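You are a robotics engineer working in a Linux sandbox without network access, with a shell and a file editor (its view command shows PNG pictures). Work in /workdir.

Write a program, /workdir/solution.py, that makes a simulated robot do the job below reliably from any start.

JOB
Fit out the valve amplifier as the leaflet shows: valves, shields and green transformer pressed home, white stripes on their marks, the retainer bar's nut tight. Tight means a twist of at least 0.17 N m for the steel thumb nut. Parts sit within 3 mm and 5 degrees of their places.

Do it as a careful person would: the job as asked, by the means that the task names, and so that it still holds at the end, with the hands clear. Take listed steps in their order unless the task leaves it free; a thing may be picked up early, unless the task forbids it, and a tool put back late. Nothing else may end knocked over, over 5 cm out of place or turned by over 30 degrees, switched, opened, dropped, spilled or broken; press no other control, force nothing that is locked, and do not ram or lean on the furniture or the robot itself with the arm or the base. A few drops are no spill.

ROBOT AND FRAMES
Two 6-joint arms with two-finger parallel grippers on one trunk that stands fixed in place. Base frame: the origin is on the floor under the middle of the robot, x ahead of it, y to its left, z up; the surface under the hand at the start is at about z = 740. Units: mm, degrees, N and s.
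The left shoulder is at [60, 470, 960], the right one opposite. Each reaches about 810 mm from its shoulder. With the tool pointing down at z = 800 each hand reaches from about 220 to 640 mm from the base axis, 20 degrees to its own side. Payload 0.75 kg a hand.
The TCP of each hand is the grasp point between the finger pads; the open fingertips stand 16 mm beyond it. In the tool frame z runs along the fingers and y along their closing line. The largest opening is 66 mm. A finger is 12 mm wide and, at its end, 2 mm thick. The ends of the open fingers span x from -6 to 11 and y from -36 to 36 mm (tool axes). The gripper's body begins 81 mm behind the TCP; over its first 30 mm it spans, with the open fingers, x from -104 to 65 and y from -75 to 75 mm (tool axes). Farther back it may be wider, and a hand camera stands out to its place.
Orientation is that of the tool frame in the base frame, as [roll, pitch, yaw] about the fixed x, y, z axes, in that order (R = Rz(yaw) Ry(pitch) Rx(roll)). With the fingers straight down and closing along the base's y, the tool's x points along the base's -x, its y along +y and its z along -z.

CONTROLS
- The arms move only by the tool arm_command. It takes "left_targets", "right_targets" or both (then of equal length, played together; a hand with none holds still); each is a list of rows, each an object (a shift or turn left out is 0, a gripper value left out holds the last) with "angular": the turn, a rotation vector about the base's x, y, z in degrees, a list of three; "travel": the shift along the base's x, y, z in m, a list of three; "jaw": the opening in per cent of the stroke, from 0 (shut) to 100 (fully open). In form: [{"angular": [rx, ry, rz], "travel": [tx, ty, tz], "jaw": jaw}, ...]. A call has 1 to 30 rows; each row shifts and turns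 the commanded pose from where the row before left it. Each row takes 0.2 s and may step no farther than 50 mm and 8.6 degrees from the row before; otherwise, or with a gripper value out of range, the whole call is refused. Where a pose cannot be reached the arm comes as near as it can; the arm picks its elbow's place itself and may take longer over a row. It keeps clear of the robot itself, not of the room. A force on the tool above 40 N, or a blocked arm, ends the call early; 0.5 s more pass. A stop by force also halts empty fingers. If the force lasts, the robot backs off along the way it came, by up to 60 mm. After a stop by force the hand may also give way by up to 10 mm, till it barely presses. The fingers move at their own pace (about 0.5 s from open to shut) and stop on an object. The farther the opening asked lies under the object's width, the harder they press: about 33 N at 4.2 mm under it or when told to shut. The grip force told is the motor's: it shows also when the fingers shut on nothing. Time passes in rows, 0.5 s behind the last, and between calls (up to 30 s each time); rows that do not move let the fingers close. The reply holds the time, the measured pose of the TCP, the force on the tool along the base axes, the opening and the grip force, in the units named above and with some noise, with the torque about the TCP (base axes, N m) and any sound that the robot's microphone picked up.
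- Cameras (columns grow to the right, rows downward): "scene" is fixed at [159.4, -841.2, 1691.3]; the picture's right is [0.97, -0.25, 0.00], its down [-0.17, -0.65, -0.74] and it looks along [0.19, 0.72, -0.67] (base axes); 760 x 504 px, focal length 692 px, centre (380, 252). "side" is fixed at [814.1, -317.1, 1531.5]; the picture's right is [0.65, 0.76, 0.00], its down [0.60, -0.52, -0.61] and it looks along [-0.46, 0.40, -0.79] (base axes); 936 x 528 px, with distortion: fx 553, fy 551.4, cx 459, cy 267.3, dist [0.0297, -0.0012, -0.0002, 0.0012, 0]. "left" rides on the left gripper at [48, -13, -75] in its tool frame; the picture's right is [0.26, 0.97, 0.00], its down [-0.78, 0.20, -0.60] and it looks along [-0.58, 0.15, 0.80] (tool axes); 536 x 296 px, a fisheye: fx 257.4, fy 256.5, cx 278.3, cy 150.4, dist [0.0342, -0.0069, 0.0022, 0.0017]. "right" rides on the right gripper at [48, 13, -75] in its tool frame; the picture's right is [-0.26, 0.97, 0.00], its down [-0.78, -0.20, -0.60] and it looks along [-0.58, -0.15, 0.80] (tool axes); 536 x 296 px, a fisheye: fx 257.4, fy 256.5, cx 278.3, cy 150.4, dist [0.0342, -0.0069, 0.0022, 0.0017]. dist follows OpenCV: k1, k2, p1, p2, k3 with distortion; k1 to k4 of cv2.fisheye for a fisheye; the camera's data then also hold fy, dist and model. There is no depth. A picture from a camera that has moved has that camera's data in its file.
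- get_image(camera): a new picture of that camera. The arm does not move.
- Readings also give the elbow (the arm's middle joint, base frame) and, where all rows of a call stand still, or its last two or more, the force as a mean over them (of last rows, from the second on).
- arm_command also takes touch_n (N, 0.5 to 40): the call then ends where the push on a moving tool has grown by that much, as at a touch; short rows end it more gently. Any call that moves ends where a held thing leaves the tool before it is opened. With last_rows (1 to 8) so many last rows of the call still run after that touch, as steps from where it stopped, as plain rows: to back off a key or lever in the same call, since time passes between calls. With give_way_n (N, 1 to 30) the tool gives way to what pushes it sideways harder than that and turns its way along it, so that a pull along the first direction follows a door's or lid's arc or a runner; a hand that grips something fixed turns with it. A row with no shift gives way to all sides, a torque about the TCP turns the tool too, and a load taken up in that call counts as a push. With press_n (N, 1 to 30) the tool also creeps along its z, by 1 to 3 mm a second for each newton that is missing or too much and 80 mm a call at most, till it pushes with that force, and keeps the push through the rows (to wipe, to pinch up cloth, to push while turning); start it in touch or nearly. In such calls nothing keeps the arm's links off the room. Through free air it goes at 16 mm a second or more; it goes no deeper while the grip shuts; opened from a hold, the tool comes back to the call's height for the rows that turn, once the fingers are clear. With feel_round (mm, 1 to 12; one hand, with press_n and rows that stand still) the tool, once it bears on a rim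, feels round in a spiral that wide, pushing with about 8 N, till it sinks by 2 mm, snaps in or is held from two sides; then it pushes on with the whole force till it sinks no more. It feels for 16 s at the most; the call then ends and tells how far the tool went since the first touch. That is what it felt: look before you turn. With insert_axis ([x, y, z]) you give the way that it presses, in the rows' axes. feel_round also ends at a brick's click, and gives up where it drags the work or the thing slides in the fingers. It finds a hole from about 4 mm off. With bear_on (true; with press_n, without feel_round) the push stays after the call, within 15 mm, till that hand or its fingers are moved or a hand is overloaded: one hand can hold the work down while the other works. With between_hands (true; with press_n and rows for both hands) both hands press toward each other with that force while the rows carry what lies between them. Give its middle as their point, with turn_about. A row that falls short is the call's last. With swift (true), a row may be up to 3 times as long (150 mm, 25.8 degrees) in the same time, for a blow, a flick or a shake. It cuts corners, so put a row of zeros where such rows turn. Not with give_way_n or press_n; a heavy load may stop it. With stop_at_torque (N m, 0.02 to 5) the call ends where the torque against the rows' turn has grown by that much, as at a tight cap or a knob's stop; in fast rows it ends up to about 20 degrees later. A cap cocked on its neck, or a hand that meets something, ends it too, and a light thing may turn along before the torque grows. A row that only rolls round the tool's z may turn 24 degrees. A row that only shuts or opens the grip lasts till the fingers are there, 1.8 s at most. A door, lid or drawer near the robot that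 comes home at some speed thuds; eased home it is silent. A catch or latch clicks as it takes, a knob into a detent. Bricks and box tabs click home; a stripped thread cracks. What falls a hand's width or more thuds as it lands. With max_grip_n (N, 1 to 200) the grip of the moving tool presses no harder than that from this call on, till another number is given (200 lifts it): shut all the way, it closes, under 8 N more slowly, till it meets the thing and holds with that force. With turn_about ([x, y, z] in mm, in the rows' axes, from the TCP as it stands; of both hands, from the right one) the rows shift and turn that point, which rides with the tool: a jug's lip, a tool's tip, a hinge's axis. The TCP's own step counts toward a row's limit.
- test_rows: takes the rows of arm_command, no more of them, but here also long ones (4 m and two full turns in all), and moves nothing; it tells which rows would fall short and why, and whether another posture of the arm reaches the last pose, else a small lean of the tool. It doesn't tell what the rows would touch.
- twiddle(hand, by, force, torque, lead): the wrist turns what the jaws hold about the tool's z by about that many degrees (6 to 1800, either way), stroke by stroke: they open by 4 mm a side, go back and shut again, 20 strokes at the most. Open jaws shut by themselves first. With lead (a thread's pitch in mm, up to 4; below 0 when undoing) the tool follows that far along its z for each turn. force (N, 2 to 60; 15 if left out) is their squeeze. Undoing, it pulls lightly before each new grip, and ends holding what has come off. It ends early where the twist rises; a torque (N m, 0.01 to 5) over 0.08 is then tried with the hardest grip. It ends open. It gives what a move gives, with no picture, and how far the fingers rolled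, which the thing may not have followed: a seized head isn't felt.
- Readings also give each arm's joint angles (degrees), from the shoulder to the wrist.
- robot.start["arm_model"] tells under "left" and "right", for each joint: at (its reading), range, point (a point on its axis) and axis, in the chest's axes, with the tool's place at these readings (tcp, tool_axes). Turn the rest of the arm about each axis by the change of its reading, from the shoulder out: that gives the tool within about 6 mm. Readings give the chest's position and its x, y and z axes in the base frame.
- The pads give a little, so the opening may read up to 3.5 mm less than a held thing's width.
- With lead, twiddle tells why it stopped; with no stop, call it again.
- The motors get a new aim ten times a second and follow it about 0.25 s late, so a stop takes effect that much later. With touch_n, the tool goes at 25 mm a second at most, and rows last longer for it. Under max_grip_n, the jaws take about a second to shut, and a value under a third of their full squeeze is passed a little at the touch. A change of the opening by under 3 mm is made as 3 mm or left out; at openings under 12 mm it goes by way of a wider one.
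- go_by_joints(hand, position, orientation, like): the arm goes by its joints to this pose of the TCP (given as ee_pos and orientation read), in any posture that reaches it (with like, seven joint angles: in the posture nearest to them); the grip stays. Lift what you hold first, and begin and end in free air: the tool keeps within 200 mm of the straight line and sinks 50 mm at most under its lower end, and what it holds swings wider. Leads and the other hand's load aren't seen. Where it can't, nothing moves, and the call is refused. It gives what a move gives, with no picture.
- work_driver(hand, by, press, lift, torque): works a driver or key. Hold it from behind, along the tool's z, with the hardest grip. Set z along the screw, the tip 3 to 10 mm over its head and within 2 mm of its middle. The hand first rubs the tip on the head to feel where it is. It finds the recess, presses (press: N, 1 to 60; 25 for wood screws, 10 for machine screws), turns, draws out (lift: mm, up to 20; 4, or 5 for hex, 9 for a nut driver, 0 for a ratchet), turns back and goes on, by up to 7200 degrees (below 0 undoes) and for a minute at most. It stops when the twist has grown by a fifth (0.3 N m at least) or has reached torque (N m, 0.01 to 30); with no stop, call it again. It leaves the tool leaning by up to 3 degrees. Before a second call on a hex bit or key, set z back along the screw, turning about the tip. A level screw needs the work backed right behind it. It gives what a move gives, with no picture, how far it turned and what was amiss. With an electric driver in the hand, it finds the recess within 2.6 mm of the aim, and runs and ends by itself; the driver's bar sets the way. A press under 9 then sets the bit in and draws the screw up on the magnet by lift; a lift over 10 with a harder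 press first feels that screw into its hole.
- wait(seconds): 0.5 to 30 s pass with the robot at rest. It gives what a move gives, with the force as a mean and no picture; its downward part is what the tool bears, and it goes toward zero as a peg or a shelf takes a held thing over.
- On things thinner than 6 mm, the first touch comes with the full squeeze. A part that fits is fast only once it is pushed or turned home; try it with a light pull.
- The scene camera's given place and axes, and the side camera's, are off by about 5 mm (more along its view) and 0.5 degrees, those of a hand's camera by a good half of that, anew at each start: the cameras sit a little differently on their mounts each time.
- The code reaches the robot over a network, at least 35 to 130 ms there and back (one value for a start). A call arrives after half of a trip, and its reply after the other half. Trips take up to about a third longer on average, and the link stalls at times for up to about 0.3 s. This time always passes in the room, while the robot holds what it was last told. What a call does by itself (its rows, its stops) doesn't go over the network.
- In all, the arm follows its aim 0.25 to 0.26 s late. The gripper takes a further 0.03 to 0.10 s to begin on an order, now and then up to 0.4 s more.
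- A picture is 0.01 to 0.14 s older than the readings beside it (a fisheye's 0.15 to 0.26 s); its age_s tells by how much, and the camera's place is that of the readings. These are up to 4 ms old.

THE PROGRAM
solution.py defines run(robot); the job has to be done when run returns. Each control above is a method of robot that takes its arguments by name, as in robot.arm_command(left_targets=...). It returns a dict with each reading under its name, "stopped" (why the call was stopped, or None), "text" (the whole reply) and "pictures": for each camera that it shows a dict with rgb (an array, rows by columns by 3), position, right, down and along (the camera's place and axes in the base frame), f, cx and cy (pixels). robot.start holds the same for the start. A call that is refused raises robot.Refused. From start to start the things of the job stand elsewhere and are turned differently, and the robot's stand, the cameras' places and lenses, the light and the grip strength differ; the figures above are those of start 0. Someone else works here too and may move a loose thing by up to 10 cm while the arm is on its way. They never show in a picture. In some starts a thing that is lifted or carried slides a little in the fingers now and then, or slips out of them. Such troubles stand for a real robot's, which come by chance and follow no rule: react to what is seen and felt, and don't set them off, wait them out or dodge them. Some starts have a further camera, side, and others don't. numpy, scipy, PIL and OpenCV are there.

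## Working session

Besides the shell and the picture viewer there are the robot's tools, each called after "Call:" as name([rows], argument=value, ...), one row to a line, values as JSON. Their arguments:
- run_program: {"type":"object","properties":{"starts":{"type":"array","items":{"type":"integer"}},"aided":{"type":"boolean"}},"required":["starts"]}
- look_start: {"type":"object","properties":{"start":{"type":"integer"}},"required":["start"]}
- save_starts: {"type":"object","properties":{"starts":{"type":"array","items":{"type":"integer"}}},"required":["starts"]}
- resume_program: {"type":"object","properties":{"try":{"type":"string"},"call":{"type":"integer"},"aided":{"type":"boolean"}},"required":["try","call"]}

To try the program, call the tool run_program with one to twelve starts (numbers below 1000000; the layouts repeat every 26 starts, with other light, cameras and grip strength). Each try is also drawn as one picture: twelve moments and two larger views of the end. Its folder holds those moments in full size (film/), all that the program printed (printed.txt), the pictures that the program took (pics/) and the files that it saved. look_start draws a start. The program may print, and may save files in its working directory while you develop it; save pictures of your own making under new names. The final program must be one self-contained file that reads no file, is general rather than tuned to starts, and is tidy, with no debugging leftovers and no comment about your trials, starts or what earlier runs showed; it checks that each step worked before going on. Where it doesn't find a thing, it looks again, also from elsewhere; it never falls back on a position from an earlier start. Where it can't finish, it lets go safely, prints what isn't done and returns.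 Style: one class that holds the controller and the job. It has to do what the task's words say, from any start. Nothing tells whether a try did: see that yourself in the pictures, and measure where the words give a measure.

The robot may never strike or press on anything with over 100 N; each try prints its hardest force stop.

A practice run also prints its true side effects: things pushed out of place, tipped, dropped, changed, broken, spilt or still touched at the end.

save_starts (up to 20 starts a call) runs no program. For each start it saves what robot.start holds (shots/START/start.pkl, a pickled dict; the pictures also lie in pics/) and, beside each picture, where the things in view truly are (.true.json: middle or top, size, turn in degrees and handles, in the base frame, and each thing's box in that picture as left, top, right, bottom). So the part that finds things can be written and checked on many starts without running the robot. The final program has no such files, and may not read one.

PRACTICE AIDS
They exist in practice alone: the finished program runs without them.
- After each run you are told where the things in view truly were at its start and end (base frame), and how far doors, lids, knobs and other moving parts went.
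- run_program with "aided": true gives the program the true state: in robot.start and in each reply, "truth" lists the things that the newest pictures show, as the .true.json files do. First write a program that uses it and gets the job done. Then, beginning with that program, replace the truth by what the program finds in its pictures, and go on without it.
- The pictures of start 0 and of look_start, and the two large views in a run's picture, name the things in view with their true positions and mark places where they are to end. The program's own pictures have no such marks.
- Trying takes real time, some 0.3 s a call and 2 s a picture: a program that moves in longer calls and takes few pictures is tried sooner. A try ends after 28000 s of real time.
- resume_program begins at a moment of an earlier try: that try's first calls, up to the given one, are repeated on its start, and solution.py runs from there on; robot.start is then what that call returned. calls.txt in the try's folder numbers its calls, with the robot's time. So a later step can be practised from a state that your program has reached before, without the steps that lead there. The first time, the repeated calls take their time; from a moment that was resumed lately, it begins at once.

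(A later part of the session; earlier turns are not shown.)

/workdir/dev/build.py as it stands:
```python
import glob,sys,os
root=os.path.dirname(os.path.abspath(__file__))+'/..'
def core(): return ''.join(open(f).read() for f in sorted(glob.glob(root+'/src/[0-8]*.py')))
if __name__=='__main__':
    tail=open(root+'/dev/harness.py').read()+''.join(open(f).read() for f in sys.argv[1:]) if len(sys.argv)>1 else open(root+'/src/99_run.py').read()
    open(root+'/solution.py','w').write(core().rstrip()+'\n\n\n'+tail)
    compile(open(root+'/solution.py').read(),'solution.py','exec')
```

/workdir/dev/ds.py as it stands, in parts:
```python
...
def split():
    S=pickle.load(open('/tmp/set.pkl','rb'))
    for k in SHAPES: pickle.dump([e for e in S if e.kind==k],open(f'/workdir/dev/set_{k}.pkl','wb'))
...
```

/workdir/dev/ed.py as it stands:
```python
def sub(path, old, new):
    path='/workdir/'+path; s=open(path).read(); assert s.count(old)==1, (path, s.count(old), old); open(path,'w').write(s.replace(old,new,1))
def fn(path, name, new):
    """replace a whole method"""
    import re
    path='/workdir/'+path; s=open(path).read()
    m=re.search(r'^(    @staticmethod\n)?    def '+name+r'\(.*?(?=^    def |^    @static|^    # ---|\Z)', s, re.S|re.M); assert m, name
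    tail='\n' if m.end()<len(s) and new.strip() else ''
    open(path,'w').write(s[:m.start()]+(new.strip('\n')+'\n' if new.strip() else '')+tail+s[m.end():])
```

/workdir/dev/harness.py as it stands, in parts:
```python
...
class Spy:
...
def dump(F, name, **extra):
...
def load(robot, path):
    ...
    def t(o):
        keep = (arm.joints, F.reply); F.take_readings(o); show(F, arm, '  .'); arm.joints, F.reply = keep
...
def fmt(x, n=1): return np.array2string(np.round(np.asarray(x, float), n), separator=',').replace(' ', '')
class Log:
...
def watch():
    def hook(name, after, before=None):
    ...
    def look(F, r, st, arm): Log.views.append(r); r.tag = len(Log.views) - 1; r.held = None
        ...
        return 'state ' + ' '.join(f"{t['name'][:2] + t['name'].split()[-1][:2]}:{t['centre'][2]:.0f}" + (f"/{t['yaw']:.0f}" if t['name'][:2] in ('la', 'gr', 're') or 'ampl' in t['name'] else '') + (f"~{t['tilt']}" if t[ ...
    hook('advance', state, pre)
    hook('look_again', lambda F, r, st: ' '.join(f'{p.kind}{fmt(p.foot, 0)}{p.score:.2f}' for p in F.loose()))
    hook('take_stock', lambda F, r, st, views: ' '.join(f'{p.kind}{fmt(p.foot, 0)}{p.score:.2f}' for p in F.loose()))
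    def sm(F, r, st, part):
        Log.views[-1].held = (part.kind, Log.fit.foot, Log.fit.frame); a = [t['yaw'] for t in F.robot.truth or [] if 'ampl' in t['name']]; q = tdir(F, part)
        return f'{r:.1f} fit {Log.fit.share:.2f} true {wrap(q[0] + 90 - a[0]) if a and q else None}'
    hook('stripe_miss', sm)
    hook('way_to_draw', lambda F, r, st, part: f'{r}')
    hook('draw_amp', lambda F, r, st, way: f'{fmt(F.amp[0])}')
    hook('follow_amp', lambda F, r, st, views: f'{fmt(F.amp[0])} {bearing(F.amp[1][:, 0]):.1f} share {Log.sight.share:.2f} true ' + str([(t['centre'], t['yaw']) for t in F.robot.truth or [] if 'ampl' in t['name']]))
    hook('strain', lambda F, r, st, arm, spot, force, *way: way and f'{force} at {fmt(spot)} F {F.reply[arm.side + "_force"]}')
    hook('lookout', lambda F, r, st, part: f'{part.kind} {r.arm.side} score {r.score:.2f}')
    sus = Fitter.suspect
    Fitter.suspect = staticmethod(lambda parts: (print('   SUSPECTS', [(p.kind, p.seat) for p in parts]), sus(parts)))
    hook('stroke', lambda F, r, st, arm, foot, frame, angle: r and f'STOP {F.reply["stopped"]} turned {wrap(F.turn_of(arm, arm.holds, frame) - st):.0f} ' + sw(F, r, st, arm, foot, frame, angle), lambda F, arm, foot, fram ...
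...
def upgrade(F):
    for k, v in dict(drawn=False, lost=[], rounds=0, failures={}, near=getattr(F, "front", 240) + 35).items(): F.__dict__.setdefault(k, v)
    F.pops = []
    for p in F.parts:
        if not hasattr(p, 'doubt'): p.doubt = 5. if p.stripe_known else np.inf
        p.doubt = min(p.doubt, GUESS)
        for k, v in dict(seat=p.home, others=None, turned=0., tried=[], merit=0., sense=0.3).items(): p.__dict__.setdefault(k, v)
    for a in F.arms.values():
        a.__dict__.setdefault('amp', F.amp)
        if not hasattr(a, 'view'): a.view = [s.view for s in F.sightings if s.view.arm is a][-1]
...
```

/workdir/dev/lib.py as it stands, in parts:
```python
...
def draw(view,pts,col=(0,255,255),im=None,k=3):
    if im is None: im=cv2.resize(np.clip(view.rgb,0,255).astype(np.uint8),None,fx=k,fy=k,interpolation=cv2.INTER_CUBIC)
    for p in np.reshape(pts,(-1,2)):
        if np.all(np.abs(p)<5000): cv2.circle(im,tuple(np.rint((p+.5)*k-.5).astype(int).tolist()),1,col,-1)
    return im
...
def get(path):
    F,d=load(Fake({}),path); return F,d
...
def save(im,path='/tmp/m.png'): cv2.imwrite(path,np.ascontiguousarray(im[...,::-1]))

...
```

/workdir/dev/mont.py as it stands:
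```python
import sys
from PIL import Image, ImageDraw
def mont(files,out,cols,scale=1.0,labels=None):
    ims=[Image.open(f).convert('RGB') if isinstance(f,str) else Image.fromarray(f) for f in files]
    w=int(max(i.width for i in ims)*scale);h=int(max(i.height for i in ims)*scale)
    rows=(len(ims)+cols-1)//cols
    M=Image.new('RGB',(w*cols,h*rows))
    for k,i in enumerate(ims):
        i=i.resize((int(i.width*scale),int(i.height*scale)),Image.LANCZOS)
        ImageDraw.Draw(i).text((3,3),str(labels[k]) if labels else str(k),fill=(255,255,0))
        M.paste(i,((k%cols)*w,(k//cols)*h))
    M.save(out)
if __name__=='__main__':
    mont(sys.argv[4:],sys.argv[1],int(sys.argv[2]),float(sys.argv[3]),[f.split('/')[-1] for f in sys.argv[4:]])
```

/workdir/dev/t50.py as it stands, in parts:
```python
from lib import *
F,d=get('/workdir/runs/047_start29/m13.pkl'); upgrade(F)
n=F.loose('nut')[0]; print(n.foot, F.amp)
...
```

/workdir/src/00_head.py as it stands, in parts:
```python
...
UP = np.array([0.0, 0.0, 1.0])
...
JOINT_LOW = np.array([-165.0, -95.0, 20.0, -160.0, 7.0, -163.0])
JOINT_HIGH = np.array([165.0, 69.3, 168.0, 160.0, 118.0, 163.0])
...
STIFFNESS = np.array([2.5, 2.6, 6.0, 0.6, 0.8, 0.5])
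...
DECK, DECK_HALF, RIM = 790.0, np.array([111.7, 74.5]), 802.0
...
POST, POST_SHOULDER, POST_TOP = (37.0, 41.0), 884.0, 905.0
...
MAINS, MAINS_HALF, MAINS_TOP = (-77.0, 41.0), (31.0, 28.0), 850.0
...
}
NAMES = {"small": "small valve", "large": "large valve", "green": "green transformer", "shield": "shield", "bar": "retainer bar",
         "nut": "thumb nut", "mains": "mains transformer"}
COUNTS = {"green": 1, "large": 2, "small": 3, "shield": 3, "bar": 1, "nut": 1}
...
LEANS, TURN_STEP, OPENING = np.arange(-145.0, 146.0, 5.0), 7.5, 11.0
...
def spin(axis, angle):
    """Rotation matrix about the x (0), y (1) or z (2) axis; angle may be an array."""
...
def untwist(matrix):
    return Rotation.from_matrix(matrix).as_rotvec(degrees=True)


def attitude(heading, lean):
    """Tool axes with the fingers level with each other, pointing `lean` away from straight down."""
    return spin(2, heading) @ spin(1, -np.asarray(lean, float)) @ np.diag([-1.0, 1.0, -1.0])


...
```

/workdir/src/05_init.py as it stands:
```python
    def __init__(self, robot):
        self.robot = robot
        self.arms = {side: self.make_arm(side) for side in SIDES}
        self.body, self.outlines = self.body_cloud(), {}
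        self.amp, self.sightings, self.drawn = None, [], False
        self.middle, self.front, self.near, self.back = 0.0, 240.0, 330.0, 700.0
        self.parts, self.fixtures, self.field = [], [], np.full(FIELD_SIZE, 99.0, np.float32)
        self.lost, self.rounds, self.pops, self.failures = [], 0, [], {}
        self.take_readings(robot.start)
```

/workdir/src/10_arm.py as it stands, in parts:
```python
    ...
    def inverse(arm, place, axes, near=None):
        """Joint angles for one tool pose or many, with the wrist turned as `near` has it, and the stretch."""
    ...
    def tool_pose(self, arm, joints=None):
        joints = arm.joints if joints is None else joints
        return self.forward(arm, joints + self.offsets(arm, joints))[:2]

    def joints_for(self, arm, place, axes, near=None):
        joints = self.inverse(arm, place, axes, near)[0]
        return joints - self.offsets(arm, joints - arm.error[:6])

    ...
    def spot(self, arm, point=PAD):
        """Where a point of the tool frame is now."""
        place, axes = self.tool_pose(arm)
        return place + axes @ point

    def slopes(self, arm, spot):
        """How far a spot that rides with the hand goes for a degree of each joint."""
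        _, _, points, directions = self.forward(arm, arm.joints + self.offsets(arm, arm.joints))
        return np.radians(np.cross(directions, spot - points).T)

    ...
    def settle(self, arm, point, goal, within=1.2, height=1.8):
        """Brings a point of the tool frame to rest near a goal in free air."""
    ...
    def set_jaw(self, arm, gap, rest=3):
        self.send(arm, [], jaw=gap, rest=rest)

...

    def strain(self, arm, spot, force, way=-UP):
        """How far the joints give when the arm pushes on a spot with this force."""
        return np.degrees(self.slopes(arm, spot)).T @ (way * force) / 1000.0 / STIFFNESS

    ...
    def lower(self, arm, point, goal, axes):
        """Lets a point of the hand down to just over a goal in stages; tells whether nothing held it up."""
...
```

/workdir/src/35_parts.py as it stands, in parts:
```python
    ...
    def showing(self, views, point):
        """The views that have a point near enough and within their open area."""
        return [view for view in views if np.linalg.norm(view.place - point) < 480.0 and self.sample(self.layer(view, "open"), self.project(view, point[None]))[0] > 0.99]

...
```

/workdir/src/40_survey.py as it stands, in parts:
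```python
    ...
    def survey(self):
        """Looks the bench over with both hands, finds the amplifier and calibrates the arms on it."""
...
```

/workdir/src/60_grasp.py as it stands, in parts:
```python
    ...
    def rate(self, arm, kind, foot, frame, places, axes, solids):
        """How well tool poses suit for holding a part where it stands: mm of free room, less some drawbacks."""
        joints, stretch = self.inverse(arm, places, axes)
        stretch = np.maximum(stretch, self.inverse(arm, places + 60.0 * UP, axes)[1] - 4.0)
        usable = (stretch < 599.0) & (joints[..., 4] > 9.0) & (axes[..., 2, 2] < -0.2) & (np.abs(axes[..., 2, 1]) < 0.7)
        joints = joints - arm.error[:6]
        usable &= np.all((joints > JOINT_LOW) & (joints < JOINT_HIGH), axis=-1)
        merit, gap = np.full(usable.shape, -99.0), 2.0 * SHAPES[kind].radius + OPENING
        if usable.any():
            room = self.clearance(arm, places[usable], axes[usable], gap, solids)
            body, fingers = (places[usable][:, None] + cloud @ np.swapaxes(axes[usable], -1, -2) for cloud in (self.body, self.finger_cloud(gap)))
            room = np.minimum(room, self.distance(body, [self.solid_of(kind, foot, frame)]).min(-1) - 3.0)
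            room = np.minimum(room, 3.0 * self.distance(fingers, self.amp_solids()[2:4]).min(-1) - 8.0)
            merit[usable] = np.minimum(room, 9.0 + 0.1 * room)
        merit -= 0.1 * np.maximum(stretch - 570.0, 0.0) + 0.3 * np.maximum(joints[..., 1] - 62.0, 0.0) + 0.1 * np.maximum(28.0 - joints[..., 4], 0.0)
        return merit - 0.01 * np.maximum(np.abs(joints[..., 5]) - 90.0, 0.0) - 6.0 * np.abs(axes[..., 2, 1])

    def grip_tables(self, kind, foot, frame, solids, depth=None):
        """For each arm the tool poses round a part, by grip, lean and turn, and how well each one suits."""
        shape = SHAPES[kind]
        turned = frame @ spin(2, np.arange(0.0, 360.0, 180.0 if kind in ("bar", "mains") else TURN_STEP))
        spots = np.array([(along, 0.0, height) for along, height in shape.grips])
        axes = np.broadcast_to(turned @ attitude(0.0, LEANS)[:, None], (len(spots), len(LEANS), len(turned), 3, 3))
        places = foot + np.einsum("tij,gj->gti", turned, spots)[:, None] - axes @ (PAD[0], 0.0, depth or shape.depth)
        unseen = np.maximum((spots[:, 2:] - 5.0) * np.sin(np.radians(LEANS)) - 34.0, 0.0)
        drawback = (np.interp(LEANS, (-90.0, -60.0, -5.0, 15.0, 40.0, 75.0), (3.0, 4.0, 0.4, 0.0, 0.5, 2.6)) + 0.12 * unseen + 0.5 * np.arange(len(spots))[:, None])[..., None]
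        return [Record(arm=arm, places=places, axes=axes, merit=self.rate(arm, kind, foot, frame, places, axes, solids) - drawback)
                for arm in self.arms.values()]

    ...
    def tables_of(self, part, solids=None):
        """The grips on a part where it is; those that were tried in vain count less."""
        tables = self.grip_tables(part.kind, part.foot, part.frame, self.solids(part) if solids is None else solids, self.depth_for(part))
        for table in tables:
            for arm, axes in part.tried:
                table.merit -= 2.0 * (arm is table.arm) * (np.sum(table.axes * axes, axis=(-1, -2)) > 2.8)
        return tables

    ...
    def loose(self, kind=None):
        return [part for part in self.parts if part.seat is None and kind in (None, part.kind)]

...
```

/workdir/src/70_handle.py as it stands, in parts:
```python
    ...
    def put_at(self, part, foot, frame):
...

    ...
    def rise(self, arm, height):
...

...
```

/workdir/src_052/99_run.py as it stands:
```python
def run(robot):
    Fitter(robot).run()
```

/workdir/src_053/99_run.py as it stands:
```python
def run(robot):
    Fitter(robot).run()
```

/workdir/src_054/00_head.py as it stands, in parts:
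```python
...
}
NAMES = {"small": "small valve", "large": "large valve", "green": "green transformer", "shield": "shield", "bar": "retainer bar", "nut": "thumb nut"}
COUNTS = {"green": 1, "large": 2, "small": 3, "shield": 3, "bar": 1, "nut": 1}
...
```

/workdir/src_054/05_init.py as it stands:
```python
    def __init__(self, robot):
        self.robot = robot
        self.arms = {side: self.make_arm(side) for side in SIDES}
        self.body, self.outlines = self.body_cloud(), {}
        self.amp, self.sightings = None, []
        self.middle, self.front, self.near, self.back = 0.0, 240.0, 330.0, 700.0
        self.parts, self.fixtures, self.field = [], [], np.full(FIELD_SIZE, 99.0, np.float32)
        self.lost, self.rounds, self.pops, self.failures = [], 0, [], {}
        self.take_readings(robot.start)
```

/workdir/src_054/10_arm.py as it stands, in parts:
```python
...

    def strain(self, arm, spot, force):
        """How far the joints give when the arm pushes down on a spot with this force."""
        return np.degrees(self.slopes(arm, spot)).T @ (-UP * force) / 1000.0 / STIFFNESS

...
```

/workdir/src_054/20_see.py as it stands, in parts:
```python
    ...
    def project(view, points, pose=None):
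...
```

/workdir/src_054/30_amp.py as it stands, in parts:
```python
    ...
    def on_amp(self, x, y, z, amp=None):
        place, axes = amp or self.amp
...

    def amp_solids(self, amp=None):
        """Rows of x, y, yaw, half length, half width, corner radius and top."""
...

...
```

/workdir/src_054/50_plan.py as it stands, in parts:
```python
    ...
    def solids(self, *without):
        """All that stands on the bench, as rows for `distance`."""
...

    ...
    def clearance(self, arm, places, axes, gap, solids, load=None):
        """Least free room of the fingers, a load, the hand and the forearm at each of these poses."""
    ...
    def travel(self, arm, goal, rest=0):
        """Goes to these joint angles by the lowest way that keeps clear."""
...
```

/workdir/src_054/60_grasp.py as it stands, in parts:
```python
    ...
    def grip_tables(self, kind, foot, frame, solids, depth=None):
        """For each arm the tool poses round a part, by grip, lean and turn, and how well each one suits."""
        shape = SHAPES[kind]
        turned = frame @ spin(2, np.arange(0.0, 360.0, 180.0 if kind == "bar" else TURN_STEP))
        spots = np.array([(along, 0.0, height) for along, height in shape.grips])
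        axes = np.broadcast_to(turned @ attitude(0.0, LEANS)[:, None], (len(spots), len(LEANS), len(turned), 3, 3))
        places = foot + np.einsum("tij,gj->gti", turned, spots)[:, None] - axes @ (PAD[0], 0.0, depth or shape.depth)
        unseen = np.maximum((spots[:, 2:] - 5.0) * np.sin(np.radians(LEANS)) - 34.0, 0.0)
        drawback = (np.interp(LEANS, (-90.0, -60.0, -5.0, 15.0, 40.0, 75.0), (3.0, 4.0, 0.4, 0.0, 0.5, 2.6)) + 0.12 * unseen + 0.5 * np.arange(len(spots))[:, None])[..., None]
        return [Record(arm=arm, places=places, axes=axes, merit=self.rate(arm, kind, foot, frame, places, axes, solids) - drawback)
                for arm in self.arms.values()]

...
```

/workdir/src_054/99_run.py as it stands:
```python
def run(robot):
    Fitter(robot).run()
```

```bash
cd /workdir/dev; export PYTHONPATH=$PYTHONPATH:.; head -40 ../runs/058_start29/printed.txt | cut -c1-200; python3 - <<'EOF'
from lib import *
F,d=get('/workdir/runs/058_start29/m1.pkl')
for n,name,kw,o in d['log']: 
    if name=='arm_command': print(n,o['left_gripper_width'],o['left_ee_pos'],o['left_orientation'],o['left_force'],o.get('left_mean force'),o['left_torque'],o['left_joint angles'])
EOF
```

```text
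dump m0 call 616 t 869.9
  #616 next_move(0) ==== nut (37.0, 41.0): nut at [639.,162.,740.] left merit -10.0 lean 20 head -53 h 17 aside [328.,3.,740.] t 870
  #616 way_to_draw(0) [-1.  0.  0.]
  #619 sight_again(0) fit 0.69 share 0.80 n 227 off [1.4,0.3,-0.6] [0.1,0.1,0.1]
  #625 sight_again(0) fit 0.63 share 0.70 n 252 off [1.3,0.1,-0.6] [-0.1,0.2,0.1]
  #626 strain(0) 10.0 at [539.7,195.4,834.7] F [3.6, -1.6, 9.1]
   STOPPED 627 stopped in row 3 (left hand): the force on the tool passed its limit at 40 N (the readings
  #630 draw_amp(14) [499.7,117.4,790.]
  #630 advance(14) state vaam:822/-89 reba:888/-88 lava:840/-89 lava:840/-89 grtr:823/-88 vash:823 vash:823 vash:823
dump m1 call 630 t 889.3
  #702 follow_amp(0) [499.7,117.4,790.] -88.6 share 0.73 true [([501.0, 114.0, 822.0], -89.0)]
  #702 confirm(0) v31 score 0.99 moved [-4.9,1.4,0.] z 740.0 tilt [0.1,-0.1]
  #702 look_again(72) nut[635.,163.,740.]0.99
  #702 next_move(0) ==== nut (37.0, 41.0): nut at [635.,163.,740.] left merit -11.0 lean 20 head -52 h 17 aside [328.,3.,740.] t 972
  #705 confirm(0) v32 score 0.99 moved [0.7,-0.6,-0.1] z 740.0 tilt [0.1,-0.1]
  #709 settle(3) MISS [-0.2,2.4,-1.5]
  #712 touch_down(2) [7.1,-3.1,13.6]
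  #713 lower(4) False [9.6,-10.9,29.]
  advance raised: the fingers met something over a thumb nut
thumb nut: the fingers met something over a thumb nut
dump m2 call 714 t 994.1
  #714 next_move(0) ==== nut (37.0, 41.0): nut at [635.,162.,740.] left merit -12.2 lean 20 head -52 h 17 aside [328.,3.,740.] t 994
  #717 confirm(0) v0 score 1.00 moved [0.1,-0.,-0.] z 740.0 tilt [0.1,-0.2]
  #720 touch_down(1) [4.3,0.7,0.4]
   STOPPED 722 stopped in row 3 (left hand): the force on the tool passed its limit at 40 N (the readings
  lower raised: the left arm was stopped: stopped in row 3 (left hand): the force on the tool passed its limit at 40 N (the readings are from after the stop); the commanded pose is now the measured on
  advance raised: the left arm was stopped: stopped in row 3 (left hand): the force on the tool passed its limit at 40 N (the readings are from after the stop); the commanded pose is now the measured 
thumb nut: the left arm was stopped: stopped in row 3 (left hand): the force on the tool passed its limit at 40 N (the readings are from after the stop); the commanded pose is now the measured one
dump m3 call 723 t 1009.4
  #723 next_move(0) ==== nut (37.0, 41.0): nut at [635.,162.,740.] left merit -13.8 lean 20 head -52 h 17 aside [328.,3.,740.] t 1009
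  advance raised: neither hand can take the thumb nut to its place
thumb nut: neither hand can take the thumb nut to its place
dump m4 call 724 t 1013.9
  #724 next_move(0) ==== nut (37.0, 41.0): nut at [635.,162.,740.] left merit -13.8 lean 20 head -52 h 17 aside [328.,3.,740.] t 1014
  advance raised: neither hand can take the thumb nut to its place
thumb nut: neither hand can take the thumb nut to its place
dump m5 call 725 t 1017.5
  #725 next_move(0) ==== nut (37.0, 41.0): nut at [635.,162.,740.] left merit -13.8 lean 20 head -52 h 17 aside [328.,3.,740.] t 1018
  advance raised: neither hand can take the thumb nut to its place
thumb nut: neither hand can take the thumb nut to its place
617 65.9 [540.3, 114.4, 919.6] [178.9, 29.3, 90.5] [-4.3, 1.8, -7.5] [-3.97, 1.89, -7.76] [-0.24, -0.31, 0.18] [28.5, 42.0, 0.0, 57.4, 27.0, 66.8, -68.6]
618 65.9 [480.7, 188.2, 899.3] [177.9, 14.7, 89.5] [2.8, -1.1, 6.3] [3.58, -1.23, 5.72] [0.29, 0.33, -0.09] [29.2, 27.9, 0.0, 82.6, 13.5, 61.2, -66.8]
620 65.9 [540.3, 188.1, 877.7] [178.3, 14.4, 89.5] [-19.9, 8.4, -1.4] None [-0.21, -0.27, 0.14] [26.1, 40.2, 0.0, 65.1, 13.1, 67.3, -68.6]
621 65.9 [540.9, 188.9, 863.8] [178.4, 14.4, 89.4] [2.7, -1.3, 5.5] [3.29, -1.89, 5.66] [0.25, 0.32, -0.12] [26.0, 41.3, 0.0, 65.9, 13.4, 65.7, -69.3]
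622 65.9 [541.3, 187.7, 849.7] [178.4, 14.4, 89.6] [4.7, -1.0, 5.5] [5.0, -1.84, 5.16] [0.23, 0.32, -0.09] [26.0, 42.5, 0.0, 66.6, 13.6, 63.8, -69.5]
623 65.9 [541.4, 187.9, 844.8] [178.5, 14.4, 89.4] [3.2, -1.5, 5.0] [3.65, -2.04, 5.4] [0.22, 0.32, -0.06] [26.0, 42.9, 0.0, 66.8, 13.7, 63.3, -69.8]
624 65.9 [540.9, 188.1, 840.9] [178.8, 14.2, 89.5] [-1.9, 0.7, 3.7] None [0.25, 0.3, -0.07] [26.0, 43.3, 0.0, 66.8, 13.7, 63.2, -69.8]
626 59.8 [540.1, 188.0, 840.3] [179.0, 14.3, 89.5] [3.6, -1.6, 9.1] [2.51, -1.16, 8.19] [0.43, 0.17, -0.1] [26.0, 43.3, 0.0, 66.9, 13.9, 63.3, -70.0]
627 59.8 [539.4, 188.2, 840.7] [179.0, 14.5, 89.5] [-11.1, 5.1, -5.5] [33.33, -11.88, 1.77] [-0.16, 0.42, -0.15] [26.0, 43.1, 0.0, 67.2, 14.1, 63.2, -70.1]
628 59.8 [539.7, 188.2, 840.5] [179.0, 14.5, 89.5] [-10.4, 6.1, 3.9] None [0.27, -0.04, 0.0] [25.9, 43.2, 0.0, 67.1, 14.1, 63.1, -70.1]
629 65.9 [539.6, 187.9, 840.6] [179.0, 14.5, 89.5] [4.2, -2.4, 0.6] [-1.02, 0.46, 0.16] [0.21, 0.3, -0.11] [26.0, 43.2, 0.0, 67.1, 14.1, 63.2, -70.1]
630 65.9 [537.7, 190.9, 867.8] [-179.9, 13.7, 89.8] [-2.4, 0.9, -8.2] None [-0.16, -0.32, 0.08] [25.9, 41.5, 0.0, 64.6, 13.3, 68.5, -68.8]
```

```bash
cd /workdir/dev; export PYTHONPATH=$PYTHONPATH:.; cat > t51.py <<'EOF'
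from lib import *
F,d=get('/workdir/runs/047_start29/m13.pkl'); upgrade(F)
n=F.loose('nut')[0]; print(F.back, F.amp[0])
ys=np.arange(240,80,-12.)
print('    ',' '.join('%4.0f'%y for y in ys))
for x in np.arange(695,610,-12.):
    row=[]
    for y in ys:
        F.put_at(n,np.array([x,y,740.]),np.eye(3)); row.append(max(t.merit.max() for t in F.tables_of(n)))
    print('%4.0f'%x,' '.join('%4.0f'%r for r in row))
H,L,T=[a.ravel() for a in np.meshgrid(np.arange(-180,180,10.),np.arange(-40,51,7.5),np.arange(-40,41,10.))]
axes=spin(2,H)@spin(0,T)@attitude(0.,L); arm=F.arms['left']; so=F.solids(n)
for pt in ((635,146,749),(623,150,749),(623,162,749),(647,162,749)):
  for gap in (0,33,66):
    best=(-99,)
    for sg in (1,-1):
        P=np.array(pt,float)-axes@(4,sg*gap/2,15); j,s=F.inverse(arm,P,axes); ok=(s<599)&(j[:,4]>9)&np.all((j>JOINT_LOW)&(j<JOINT_HIGH),1)
        r=F.clearance(arm,P[ok],axes[ok],gap,so); i=np.flatnonzero(ok)[r.argmax()]; best=max(best,(r.max(),H[i],L[i],T[i],s[i],sg))
    print(pt,gap,np.round(best,1))
EOF
time python3 t51.py
```

```text
733.0 [500.19 117.37 790.  ]
      240  228  216  204  192  180  168  156  144  132  120  108   96   84
 695   -7   -0    6    9    8    7    7    6    3   -2   -5  -17  -11 -105
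 683   -6   -1    6    9    7    6    7    6    4   -0   -3   -9   -9  -15
 671   -5   -3    5    2   -0    2   -1    4    0   -1   -5   -8  -11  -14
 659   -9   -1    0   -6   -7   -7   -3   -5   -5   -6   -7  -10  -14  -20
 647   -8   -8   -6   -9   -9   -9  -12  -12   -9  -10  -13  -13  -16  -20
 635   -9   -9  -10  -10  -11  -14  -15  -15  -13  -13  -16  -19  -22  -23
 623   -9   -9   -9  -10  -11  -12  -16  -16  -18  -21  -22  -21  -20  -21
 611   -6   -9   -9  -10  -10  -12  -16  -20  -19  -19  -19  -18  -18  -20
(635, 146, 749) 0 [ -9.2 -50.   35.  -20.  579.3   1. ]
(635, 146, 749) 33 [ -4.5 -40.   27.5 -20.  590.1  -1. ]
(635, 146, 749) 66 [ -0.8 -50.   20.   10.  594.1  -1. ]
(623, 150, 749) 0 [-11.6 130.  -25.   20.  590.4   1. ]
(623, 150, 749) 33 [-10.1 150.  -25.   40.  575.5   1. ]
(623, 150, 749) 66 [ -4.  -50.   20.    0.  596.3  -1. ]
(623, 162, 749) 0 [ -9.   70.  -40.  -20.  583.6   1. ]
(623, 162, 749) 33 [  -6.1 -120.    35.    30.   584.5   -1. ]
(623, 162, 749) 66 [ -5.4 -40.   20.  -10.  592.3  -1. ]
(647, 162, 749) 0 [ -2.3 -40.   27.5 -20.  590.3   1. ]
(647, 162, 749) 33 [ -1.9  20.   -2.5 -40.  588.    1. ]
(647, 162, 749) 66 [  5.1  50.  -17.5 -40.  582.1   1. ]
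real	0m6.098s
user	0m5.812s
sys	0m0.468s
```

```bash
cd /workdir/dev; export PYTHONPATH=$PYTHONPATH:.; grep -n "MAINS" ../src/*.py | cut -c1-190; cat > t52.py <<'EOF'
from lib import *
F,d=get('/workdir/runs/058_start29/m1.pkl'); upgrade(F)
V=[v for v in d['views'] if getattr(v,'amp',None) is not None][:2]
G,e=get('/workdir/runs/047_start29/survey.pkl')
c=G.on_amp(*MAINS,830.)
W=sorted(G.showing(e['views'],c),key=lambda v:np.linalg.norm(v.place-c))[:7]
def box(hx,hy,z0,z1):
    P=[]
    for z in (z0,z1):
        for t in np.linspace(-1,1,25): P+=[(hx*t,hy,z),(hx*t,-hy,z),(hx,hy*t,z),(-hx,hy*t,z)]
    for z in np.linspace(z0,z1,20): P+=[(a*hx,b*hy,z) for a in(-1,1) for b in (-1,1)]
    return np.array(P)
out=[]
for v,amp in [(v,v.amp) for v in V[:1]]+[(v,G.amp) for v in W]:
    im=cv2.resize((255*np.clip(v.rgb/200,0,1)**.55).astype(np.uint8),None,fx=4,fy=4,interpolation=cv2.INTER_CUBIC)
    for b,col in ((box(31,20,850,850),(255,255,0)),(box(24,30.4,797,843),(0,255,255))):
        uv=F.project(v,amp[0]+(b+(*MAINS,-DECK))@amp[1].T); draw(v,uv,col,im,4)
    m=np.rint(uv.mean(0)*4).astype(int); im=np.pad(im,((300,300),(300,300),(0,0))); out.append(im[m[1]+80:m[1]+520,m[0]+80:m[0]+520])
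save(np.vstack([np.hstack(out[:4]),np.hstack(out[4:8])]))
EOF
python3 t52.py
```

```text
../src/00_head.py:47:MAINS, MAINS_HALF, MAINS_TOP = (-77.0, 41.0), (31.0, 28.0), 850.0
../src/00_head.py:60:    "mains": Record(radius=30.4, height=MAINS_TOP - DECK, grips=[(0, 46)], depth=6.0, home=DECK),
../src/30_amp.py:10:        shapes = [((0, 1), *DECK_HALF, 0, DECK), (MAINS, *MAINS_HALF, 0, MAINS_TOP), (POST, 0, 0, 5.0, POST_SHOULDER), (POST, 0, 0, 3.0, POST_TOP)]
../src/30_amp.py:134:            mains = np.max(np.abs(local - MAINS) - MAINS_HALF, axis=-1) < 0
../src/70_handle.py:296:        mains = self.new_part("mains", self.on_amp(*MAINS, DECK), self.amp[1], 1.0)
../src/70_handle.py:297:        mains.seat = mains.home = MAINS
```

View /tmp/m.png

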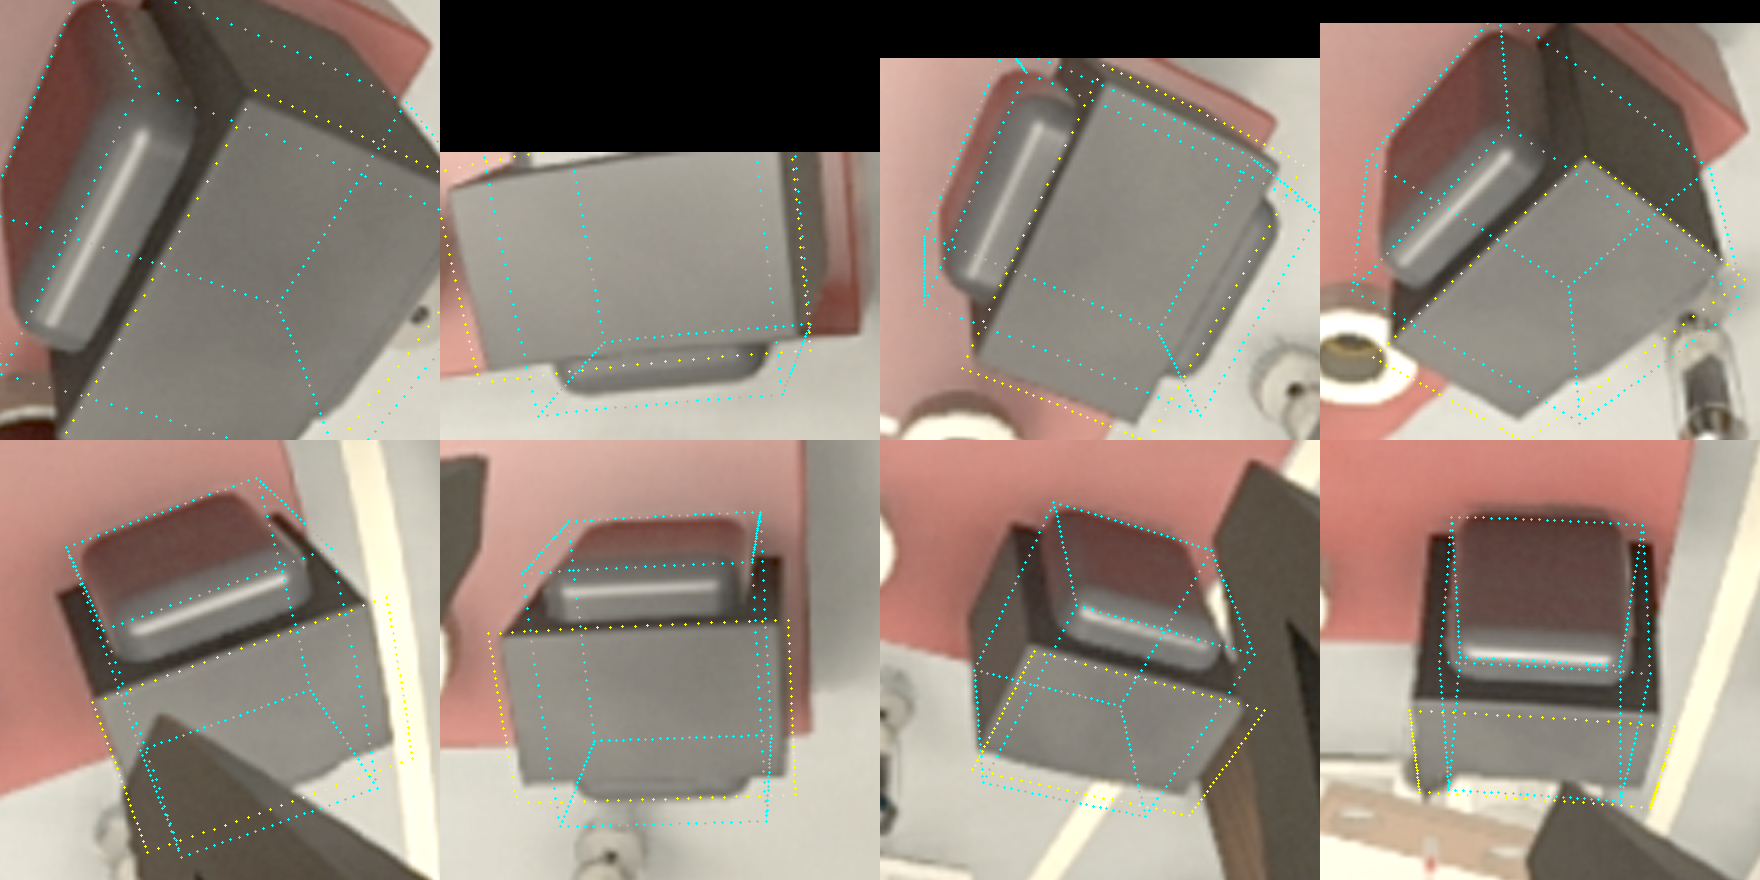

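```bash
cd /workdir/dev; export PYTHONPATH=$PYTHONPATH:.; cat > /tmp/p3.py <<'EOF'
from ed import *
sub('src/00_head.py','''    "mains": Record(radius=30.4, height=MAINS_TOP - DECK, grips=[(0, 46)], depth=6.0, home=DECK),
''','')
sub('src/00_head.py','''"bar": "retainer bar",
         "nut": "thumb nut", "mains": "mains transformer"}''','''"bar": "retainer bar", "nut": "thumb nut"}''')
sub('src/00_head.py','''MAINS, MAINS_HALF, MAINS_TOP = (-77.0, 41.0), (31.0, 28.0), 850.0
# How far the amplifier may be drawn, once, to get at a part behind it.
DRAW = 36.0
''','''# The mains transformer: its middle, and its core and end bells as half sizes, corner radius and top.
MAINS, MAINS_CORE, MAINS_BELLS = (-77.0, 41.0), (30.5, 19.0, 0.0, 850.0), (18.5, 25.0, 5.0, 842.0)
''')
sub('src/05_init.py','self.amp, self.sightings, self.drawn = None, [], False','self.amp, self.sightings = None, []')
sub('src/60_grasp.py','180.0 if kind in ("bar", "mains") else TURN_STEP))','180.0 if kind == "bar" else TURN_STEP))')
sub('src/10_arm.py','''    def strain(self, arm, spot, force, way=-UP):
        """How far the joints give when the arm pushes on a spot with this force."""
        return np.degrees(self.slopes(arm, spot)).T @ (way * force) / 1000.0 / STIFFNESS''','''    def strain(self, arm, spot, force):
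        """How far the joints give when the arm pushes down on a spot with this force."""
        return np.degrees(self.slopes(arm, spot)).T @ (-UP * force) / 1000.0 / STIFFNESS''')
import shutil; shutil.copy('/workdir/src_054/40_survey.py','/workdir/src/40_survey.py')
fn('src/60_grasp.py','way_to_draw','')
fn('src/70_handle.py','draw_amp','')
s=open('/workdir/src/70_handle.py').read().rstrip()+'\n'; open('/workdir/src/70_handle.py','w').write(s)
shutil.copy('/workdir/src_054/80_job.py','/workdir/src/80_job.py')
sub('src/30_amp.py','(MAINS, *MAINS_HALF, 0, MAINS_TOP), (POST, 0, 0, 5.0, POST_SHOULDER), (POST, 0, 0, 3.0, POST_TOP)]','(POST, 0, 0, 5.0, POST_SHOULDER), (POST, 0, 0, 3.0, POST_TOP), (MAINS, *MAINS_CORE), (MAINS, *MAINS_BELLS)]')
sub('src/60_grasp.py','self.amp_solids()[2:4]','self.amp_solids()[1:3]')
sub('src/30_amp.py','np.abs(local - MAINS) - MAINS_HALF, axis=-1) < 0','np.abs(local - MAINS) - (31.0, 28.0), axis=-1) < 0')
s=open('/workdir/dev/harness.py').read()
s='\n'.join(l for l in s.split('\n') if not any(k in l for k in ("hook('way_to_draw'","hook('draw_amp'","hook('strain'"))); open('/workdir/dev/harness.py','w').write(s.replace('drawn=False, ',''))
EOF
python3 /tmp/p3.py; grep -n "amp_solids()\[\|amp_solids(amp)\[\|amp_solids(.*)\[" ../src/*.py; sed -n 60,80p ../src/30_amp.py; cat > t53.py <<'EOF'
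from lib import *
F,d=get('/workdir/runs/058_start29/m3.pkl'); upgrade(F)
n=F.loose('nut')[0]; print(n.foot); arm=F.arms['left']; so=F.solids(n)
H,L=[a.ravel() for a in np.meshgrid(np.arange(-180,180,2.5),np.arange(-40,51,2.5))]
axes=attitude(H,L)
for off in (-18,-12,-6,0,6,12,18):
    P=n.foot+11*UP-axes@(3,off,12); j,s=F.inverse(arm,P,axes); ok=(s<599)&(j[:,4]>9)&np.all((j>JOINT_LOW)&(j<JOINT_HIGH),1)
    r=F.clearance(arm,P[ok],axes[ok],min(35+2*abs(off),66),so); k=np.argsort(-r)[:3]; i=np.flatnonzero(ok)[k]; print(off,r[k],H[i],L[i],s[i])
EOF
python3 t53.py
```

```text
../src/30_amp.py:91:            solids = np.vstack([self.amp_solids(amp)[1:], *others])
../src/60_grasp.py:34:            room = np.minimum(room, 3.0 * self.distance(fingers, self.amp_solids()[1:3]).min(-1) - 8.0)
        """Edges of the bare amplifier about the middle of its deck: points, along, outward, layer, least fall."""
        edges = []
        for kind, spots in SOCKETS.items():
            for x, y in spots:
                inner, outer = RINGS[kind]
                edges.append((*self.circle((x, y, RIM - DECK), outer, 20), "white", 0.1))
                edges.append((*self.circle((x, y, RIM - DECK), inner, 14, -1.0), "white", 0.1))
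                for side in (-1, 1) if kind != "small" else ():
                    edges.append((*self.segment((x + 2.5 * side, y - 25, 0.2), (x + 2.5 * side, y - 35, 0.2), 4, (side, 0, 0)), "white", 0.1))
        for out in ((1, 0, 0), (-1, 0, 0), (0, 1, 0), (0, -1, 0)):
            middle, half = np.append(DECK_HALF, 0) * out + (0, 1, -1.8), np.append(DECK_HALF, 0) * (1 - np.abs(out))
            facing = (eye - middle) @ out
            if facing < 0:
                edges.append((*self.segment(middle - 1.2 * half, middle + 1.2 * half, int(half.sum() / 3), out), "red", 0.08))
            elif facing > 25:
                middle = middle - 1.7 * np.array(out) - 2.1 * UP
                edges.append((*self.segment(middle - 1.2 * half, middle + 1.2 * half, int(half.sum() / 3), out), "light", 0.02))
        return edges

    def landmarks(self, view, amp):
        """The edges of the amplifier and of its fitted parts that nothing hides from a camera."""
[635.4  162.45 739.97]
-18 [-2.75 -2.82 -4.68] [-47.5 -45.  -45. ] [20.  20.  22.5] [594.08 592.22 584.17]
-12 [-2.42 -4.91 -5.01] [-50.  -47.5 -47.5] [20.  22.5 20. ] [593.46 583.81 591.74]
-6 [-3.33 -5.81 -6.31] [-52.5 -52.5 -55. ] [20.  22.5 20. ] [592.49 584.89 594.19]
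0 [-5.82 -7.02 -8.08] [-55.  -57.5 -55. ] [20.  20.  22.5] [591.18 592.76 583.74]
6 [-7.51 -8.35 -9.26] [127.5 130.  127.5] [-20.  -22.5 -17.5] [587.54 578.16 595.2 ]
12 [-7.24 -7.37 -8.01] [130.  130.  132.5] [-17.5 -20.  -22.5] [596.23 588.41 578.77]
18 [-7.   -7.1  -8.23] [132.5 135.  135. ] [-20.  -22.5 -17.5] [588.94 579.05 595.09]
```

```bash
cd /workdir/dev; export PYTHONPATH=$PYTHONPATH:.; cat > t54.py <<'EOF'
from lib import *
F,d=get('/workdir/runs/058_start29/m3.pkl'); upgrade(F)
n=F.loose('nut')[0]; arm=F.arms['left']; so=F.solids(n)
box=so[3].copy(); box[3:7]=(30,30,0,850); so2=np.vstack([so,box])
H,L=[a.ravel() for a in np.meshgrid(np.arange(-180,180,2.5),np.arange(-50,51,2.5))]
for tilt in (-30,-20,-10,0,10,20,30):
  axes=spin(2,H)@spin(0,tilt*1.)@attitude(0.,L)
  for off in (-17,-9,0,9,17):
    P=n.foot+(10+0*tilt)*UP-axes@(3,off,13); j,s=F.inverse(arm,P,axes); ok=(s<601)&(j[:,4]>9)&np.all((j>JOINT_LOW)&(j<JOINT_HIGH),1)&(s>570)
    r=F.clearance(arm,P[ok],axes[ok],min(35+2*abs(off),66),so); k=r.argmax(); i=np.flatnonzero(ok)[k]
    if r[k]>-4: print(tilt,off,'%.1f'%r[k],H[i],L[i],'%.0f'%s[i],'box %.1f'%F.clearance(arm,P[i],axes[i],min(35+2*abs(off),66),so2))
EOF
time python3 t54.py
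```

```text
-30 0 -3.6 -40.0 30.0 583 box -9.4
-30 9 -3.0 57.5 -27.5 586 box -3.1
-30 17 -4.0 47.5 -10.0 579 box -11.1
-20 -9 -2.2 -40.0 25.0 590 box -5.7
-20 0 -3.0 -45.0 27.5 588 box -8.6
-20 17 -2.2 32.5 5.0 596 box -7.7
-10 -17 0.9 -42.5 22.5 593 box -5.0
-10 -9 -2.3 -45.0 22.5 593 box -5.3
0 -17 -2.3 -47.5 20.0 593 box -5.6
10 -17 -3.6 -55.0 17.5 590 box -10.1
10 17 -3.7 137.5 -22.5 588 box -8.5
20 9 -2.1 142.5 -22.5 589 box -8.8
30 -17 -3.5 -125.0 25.0 590 box -5.5
30 -9 -3.9 142.5 -25.0 586 box -10.4
real	0m1.815s
user	0m1.849s
sys	0m0.156s
```

```bash
cd /workdir/dev; export PYTHONPATH=$PYTHONPATH:.; cat > e20.py <<'EOF'
def checkpoint(robot):
    return load(robot,'/workdir/runs/047_start29/m13.pkl')
def run(robot):
    watch(); F,d=checkpoint(robot); upgrade(F); del d
    n=F.loose('nut')[0]; F.put_at(n,np.array([635.4,162.4,740.]),np.eye(3)); arm=F.arms['left']; F.set_jaw(arm,66)
    for tilt,off,head,lean in ((0,-16,-47.5,20),(0,-16,-43,20),(0,-16,-52,20),(-10,-16,-42.5,22.5),(-20,-9,-40,25),(-30,9,57.5,-27.5)):
        axes=spin(2,head*1.)@spin(0,tilt*1.)@attitude(0.,lean); pad=np.array([3.,off,13]); goal=n.foot+10*UP
        try:
            F.travel(arm,F.joints_for(arm,goal+75*UP-axes@pad,axes),rest=1); F.settle(arm,pad,goal+75*UP,2.,8.)
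            ok=F.lower(arm,pad,goal,axes); print('RESULT',tilt,off,head,lean,ok,fmt(F.spot(arm,pad)-goal),F.reply['left_force'],fmt(untwist(F.tool_pose(arm)[1]@axes.T)))
            F.look(arm); F.robot.get_image(camera='scene'); print([t['centre'] for t in F.robot.truth if 'nut' in t['name'] or 'ampl' in t['name']])
        except Trouble as e: print('RESULT',tilt,off,head,lean,e)
        F.rise(arm,850.)
    dump(F,'m1',views=Log.views)
EOF
python3 build.py e20.py
```

```text
(no output)
```

Call:
resume_program(try="047_start29", call=616, aided=true)

```text
start 29: the program ran to its end; ended at 973 s after 77 calls; force stops 1, the hardest at 40 N; side effects: none; picture: runs/059_start29/film.png
truly, at the start (base frame, mm): valve amplifier middle [502.0, 114.0, 822.0], turned -89.0 degrees; retainer bar middle [335.0, -82.0, 756.0], turned -85.0 degrees; large valve middle [310.0, 113.0, 787.0], turned -59.0 degrees; large valve middle [341.0, -179.0, 787.0], turned 90.0 degrees; small valve middle [651.0, -103.0, 768.0], turned 14.0 degrees; small valve middle [640.0, 157.0, 782.0], turned 90.0 degrees; small valve middle [678.0, -163.0, 768.0], turned 33.0 degrees; green transformer middle [656.0, -10.0, 770.0], turned -88.0 degrees; valve shield middle [348.0, 191.0, 773.0], turned 162.0 degrees; valve shield middle [363.0, 247.0, 773.0], turned 140.0 degrees; valve shield middle [370.0, 15.0, 773.0], turned 42.0 degrees; steel thumb nut middle [635.0, 158.0, 747.0], turned 36.0 degrees; wooden rest middle [335.0, -82.0, 746.0], turned 5.0 degrees; valve rack middle [518.0, -81.0, 751.0], turned -90.0 degrees; mixer faceplate middle [515.0, -275.0, 751.0], turned -88.0 degrees; short cream block middle [380.0, 313.0, 752.0], turned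 -90.0 degrees
truly, at the end (base frame, mm): valve amplifier middle [502.0, 114.0, 822.0], turned -89.0 degrees; retainer bar middle [543.0, 78.0, 888.0], turned -88.0 degrees; large valve middle [542.0, 115.0, 840.0], turned -89.0 degrees; large valve middle [543.0, 41.0, 840.0], turned -89.0 degrees; green transformer middle [461.0, 33.0, 823.0], turned -88.0 degrees; valve shield middle [459.0, 139.0, 823.0], turned 166.0 degrees; valve shield middle [460.0, 87.0, 823.0], turned 34.0 degrees; steel thumb nut middle [635.0, 158.0, 747.0], turned 36.0 degrees; tall brown block middle [620.0, 313.0, 790.0], turned -86.0 degrees; orange block middle [540.0, 313.0, 765.0], turned -88.0 degrees; amplifier leaflet middle [829.0, 23.0, 873.0], turned -87.0 degrees; tall brown block middle [620.0, 387.0, 790.0], turned -90.0 degrees; orange block middle [460.0, 313.0, 765.0], turned -94.0 degrees; tall brown block middle [540.0, 387.0, 790.0], turned -97.0 degrees; valve rack middle [518.0, -81.0, 751.0], turned -90.0 degrees; teal block middle [460.0, 387.0, 777.0], turned -98.0 degrees
RESULT 0 -16 -47.5 20 True [-0.5,-0.2,4.9] [-6.7, 2.8, 3.7] [-0.6,0.1,0.2]
[[502.0, 114.0, 822.0], [635.0, 158.0, 747.0], [829.0, 23.0, 873.0]]
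  #629 settle(2) MISS [-1.,-2.,-4.2]
  #631 touch_down(1) [2.7,1.3,0.2]
  #638 touch_down(3) [1.6,-0.9,1.2]
   STOPPED 641 stopped in row 3 (left hand): the force on the tool passed its limit at 40 N (the readings
  lower raised: the left arm was stopped: stopped in row 3 (left hand): the force on the tool passed its limit at 40 N (the readings are from after the stop); the commanded pose is now the measured one
RESULT 0 -16 -43 20 the left arm was stopped: stopped in row 3 (left hand): the force on the tool passed its limit at 40 N (the readings are from after the stop); the commanded pose is now the measured one
RESULT 0 -16 -52 20 True [1.6,-2.2,4.2] [28.4, -12.8, -5.2] [-0.2,-0.6,-0.2]
[[502.0, 114.0, 822.0], [635.0, 158.0, 747.0], [829.0, 23.0, 873.0]]
RESULT -10 -16 -42.5 22.5 True [1.1,-0.2,4.9] [12.8, -4.9, 4.6] [-0.1,-0.3,-0.1]
[[502.0, 114.0, 822.0], [635.0, 158.0, 747.0], [829.0, 23.0, 873.0]]
  #672 touch_down(2) [2.,0.4,5.4]
  #673 lower(8) False [4.4,-0.8,15.1]
RESULT -20 -9 -40 25 False [4.4,-0.8,15.1] [-15.1, 5.3, -0.2] [-0.2,-1.1,0.]
[[502.0, 114.0, 822.0], [635.0, 158.0, 747.0], [829.0, 23.0, 873.0]]
  #681 touch_down(2) [0.7,0.4,-0.2]
  #683 touch_down(1) [0.7,0.7,-1.5]
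  #689 touch_down(2) [1.5,-0.2,3.3]
  #690 lower(12) False [1.7,-0.2,8.9]
RESULT -30 9 57.5 -27.5 False [1.7,-0.2,8.9] [-5.9, 2.5, -0.2] [-0.3,-0.1,0.7]
[[502.0, 114.0, 822.0], [635.0, 158.0, 747.0], [829.0, 23.0, 873.0]]
dump m1 call 693 t 972.7
```

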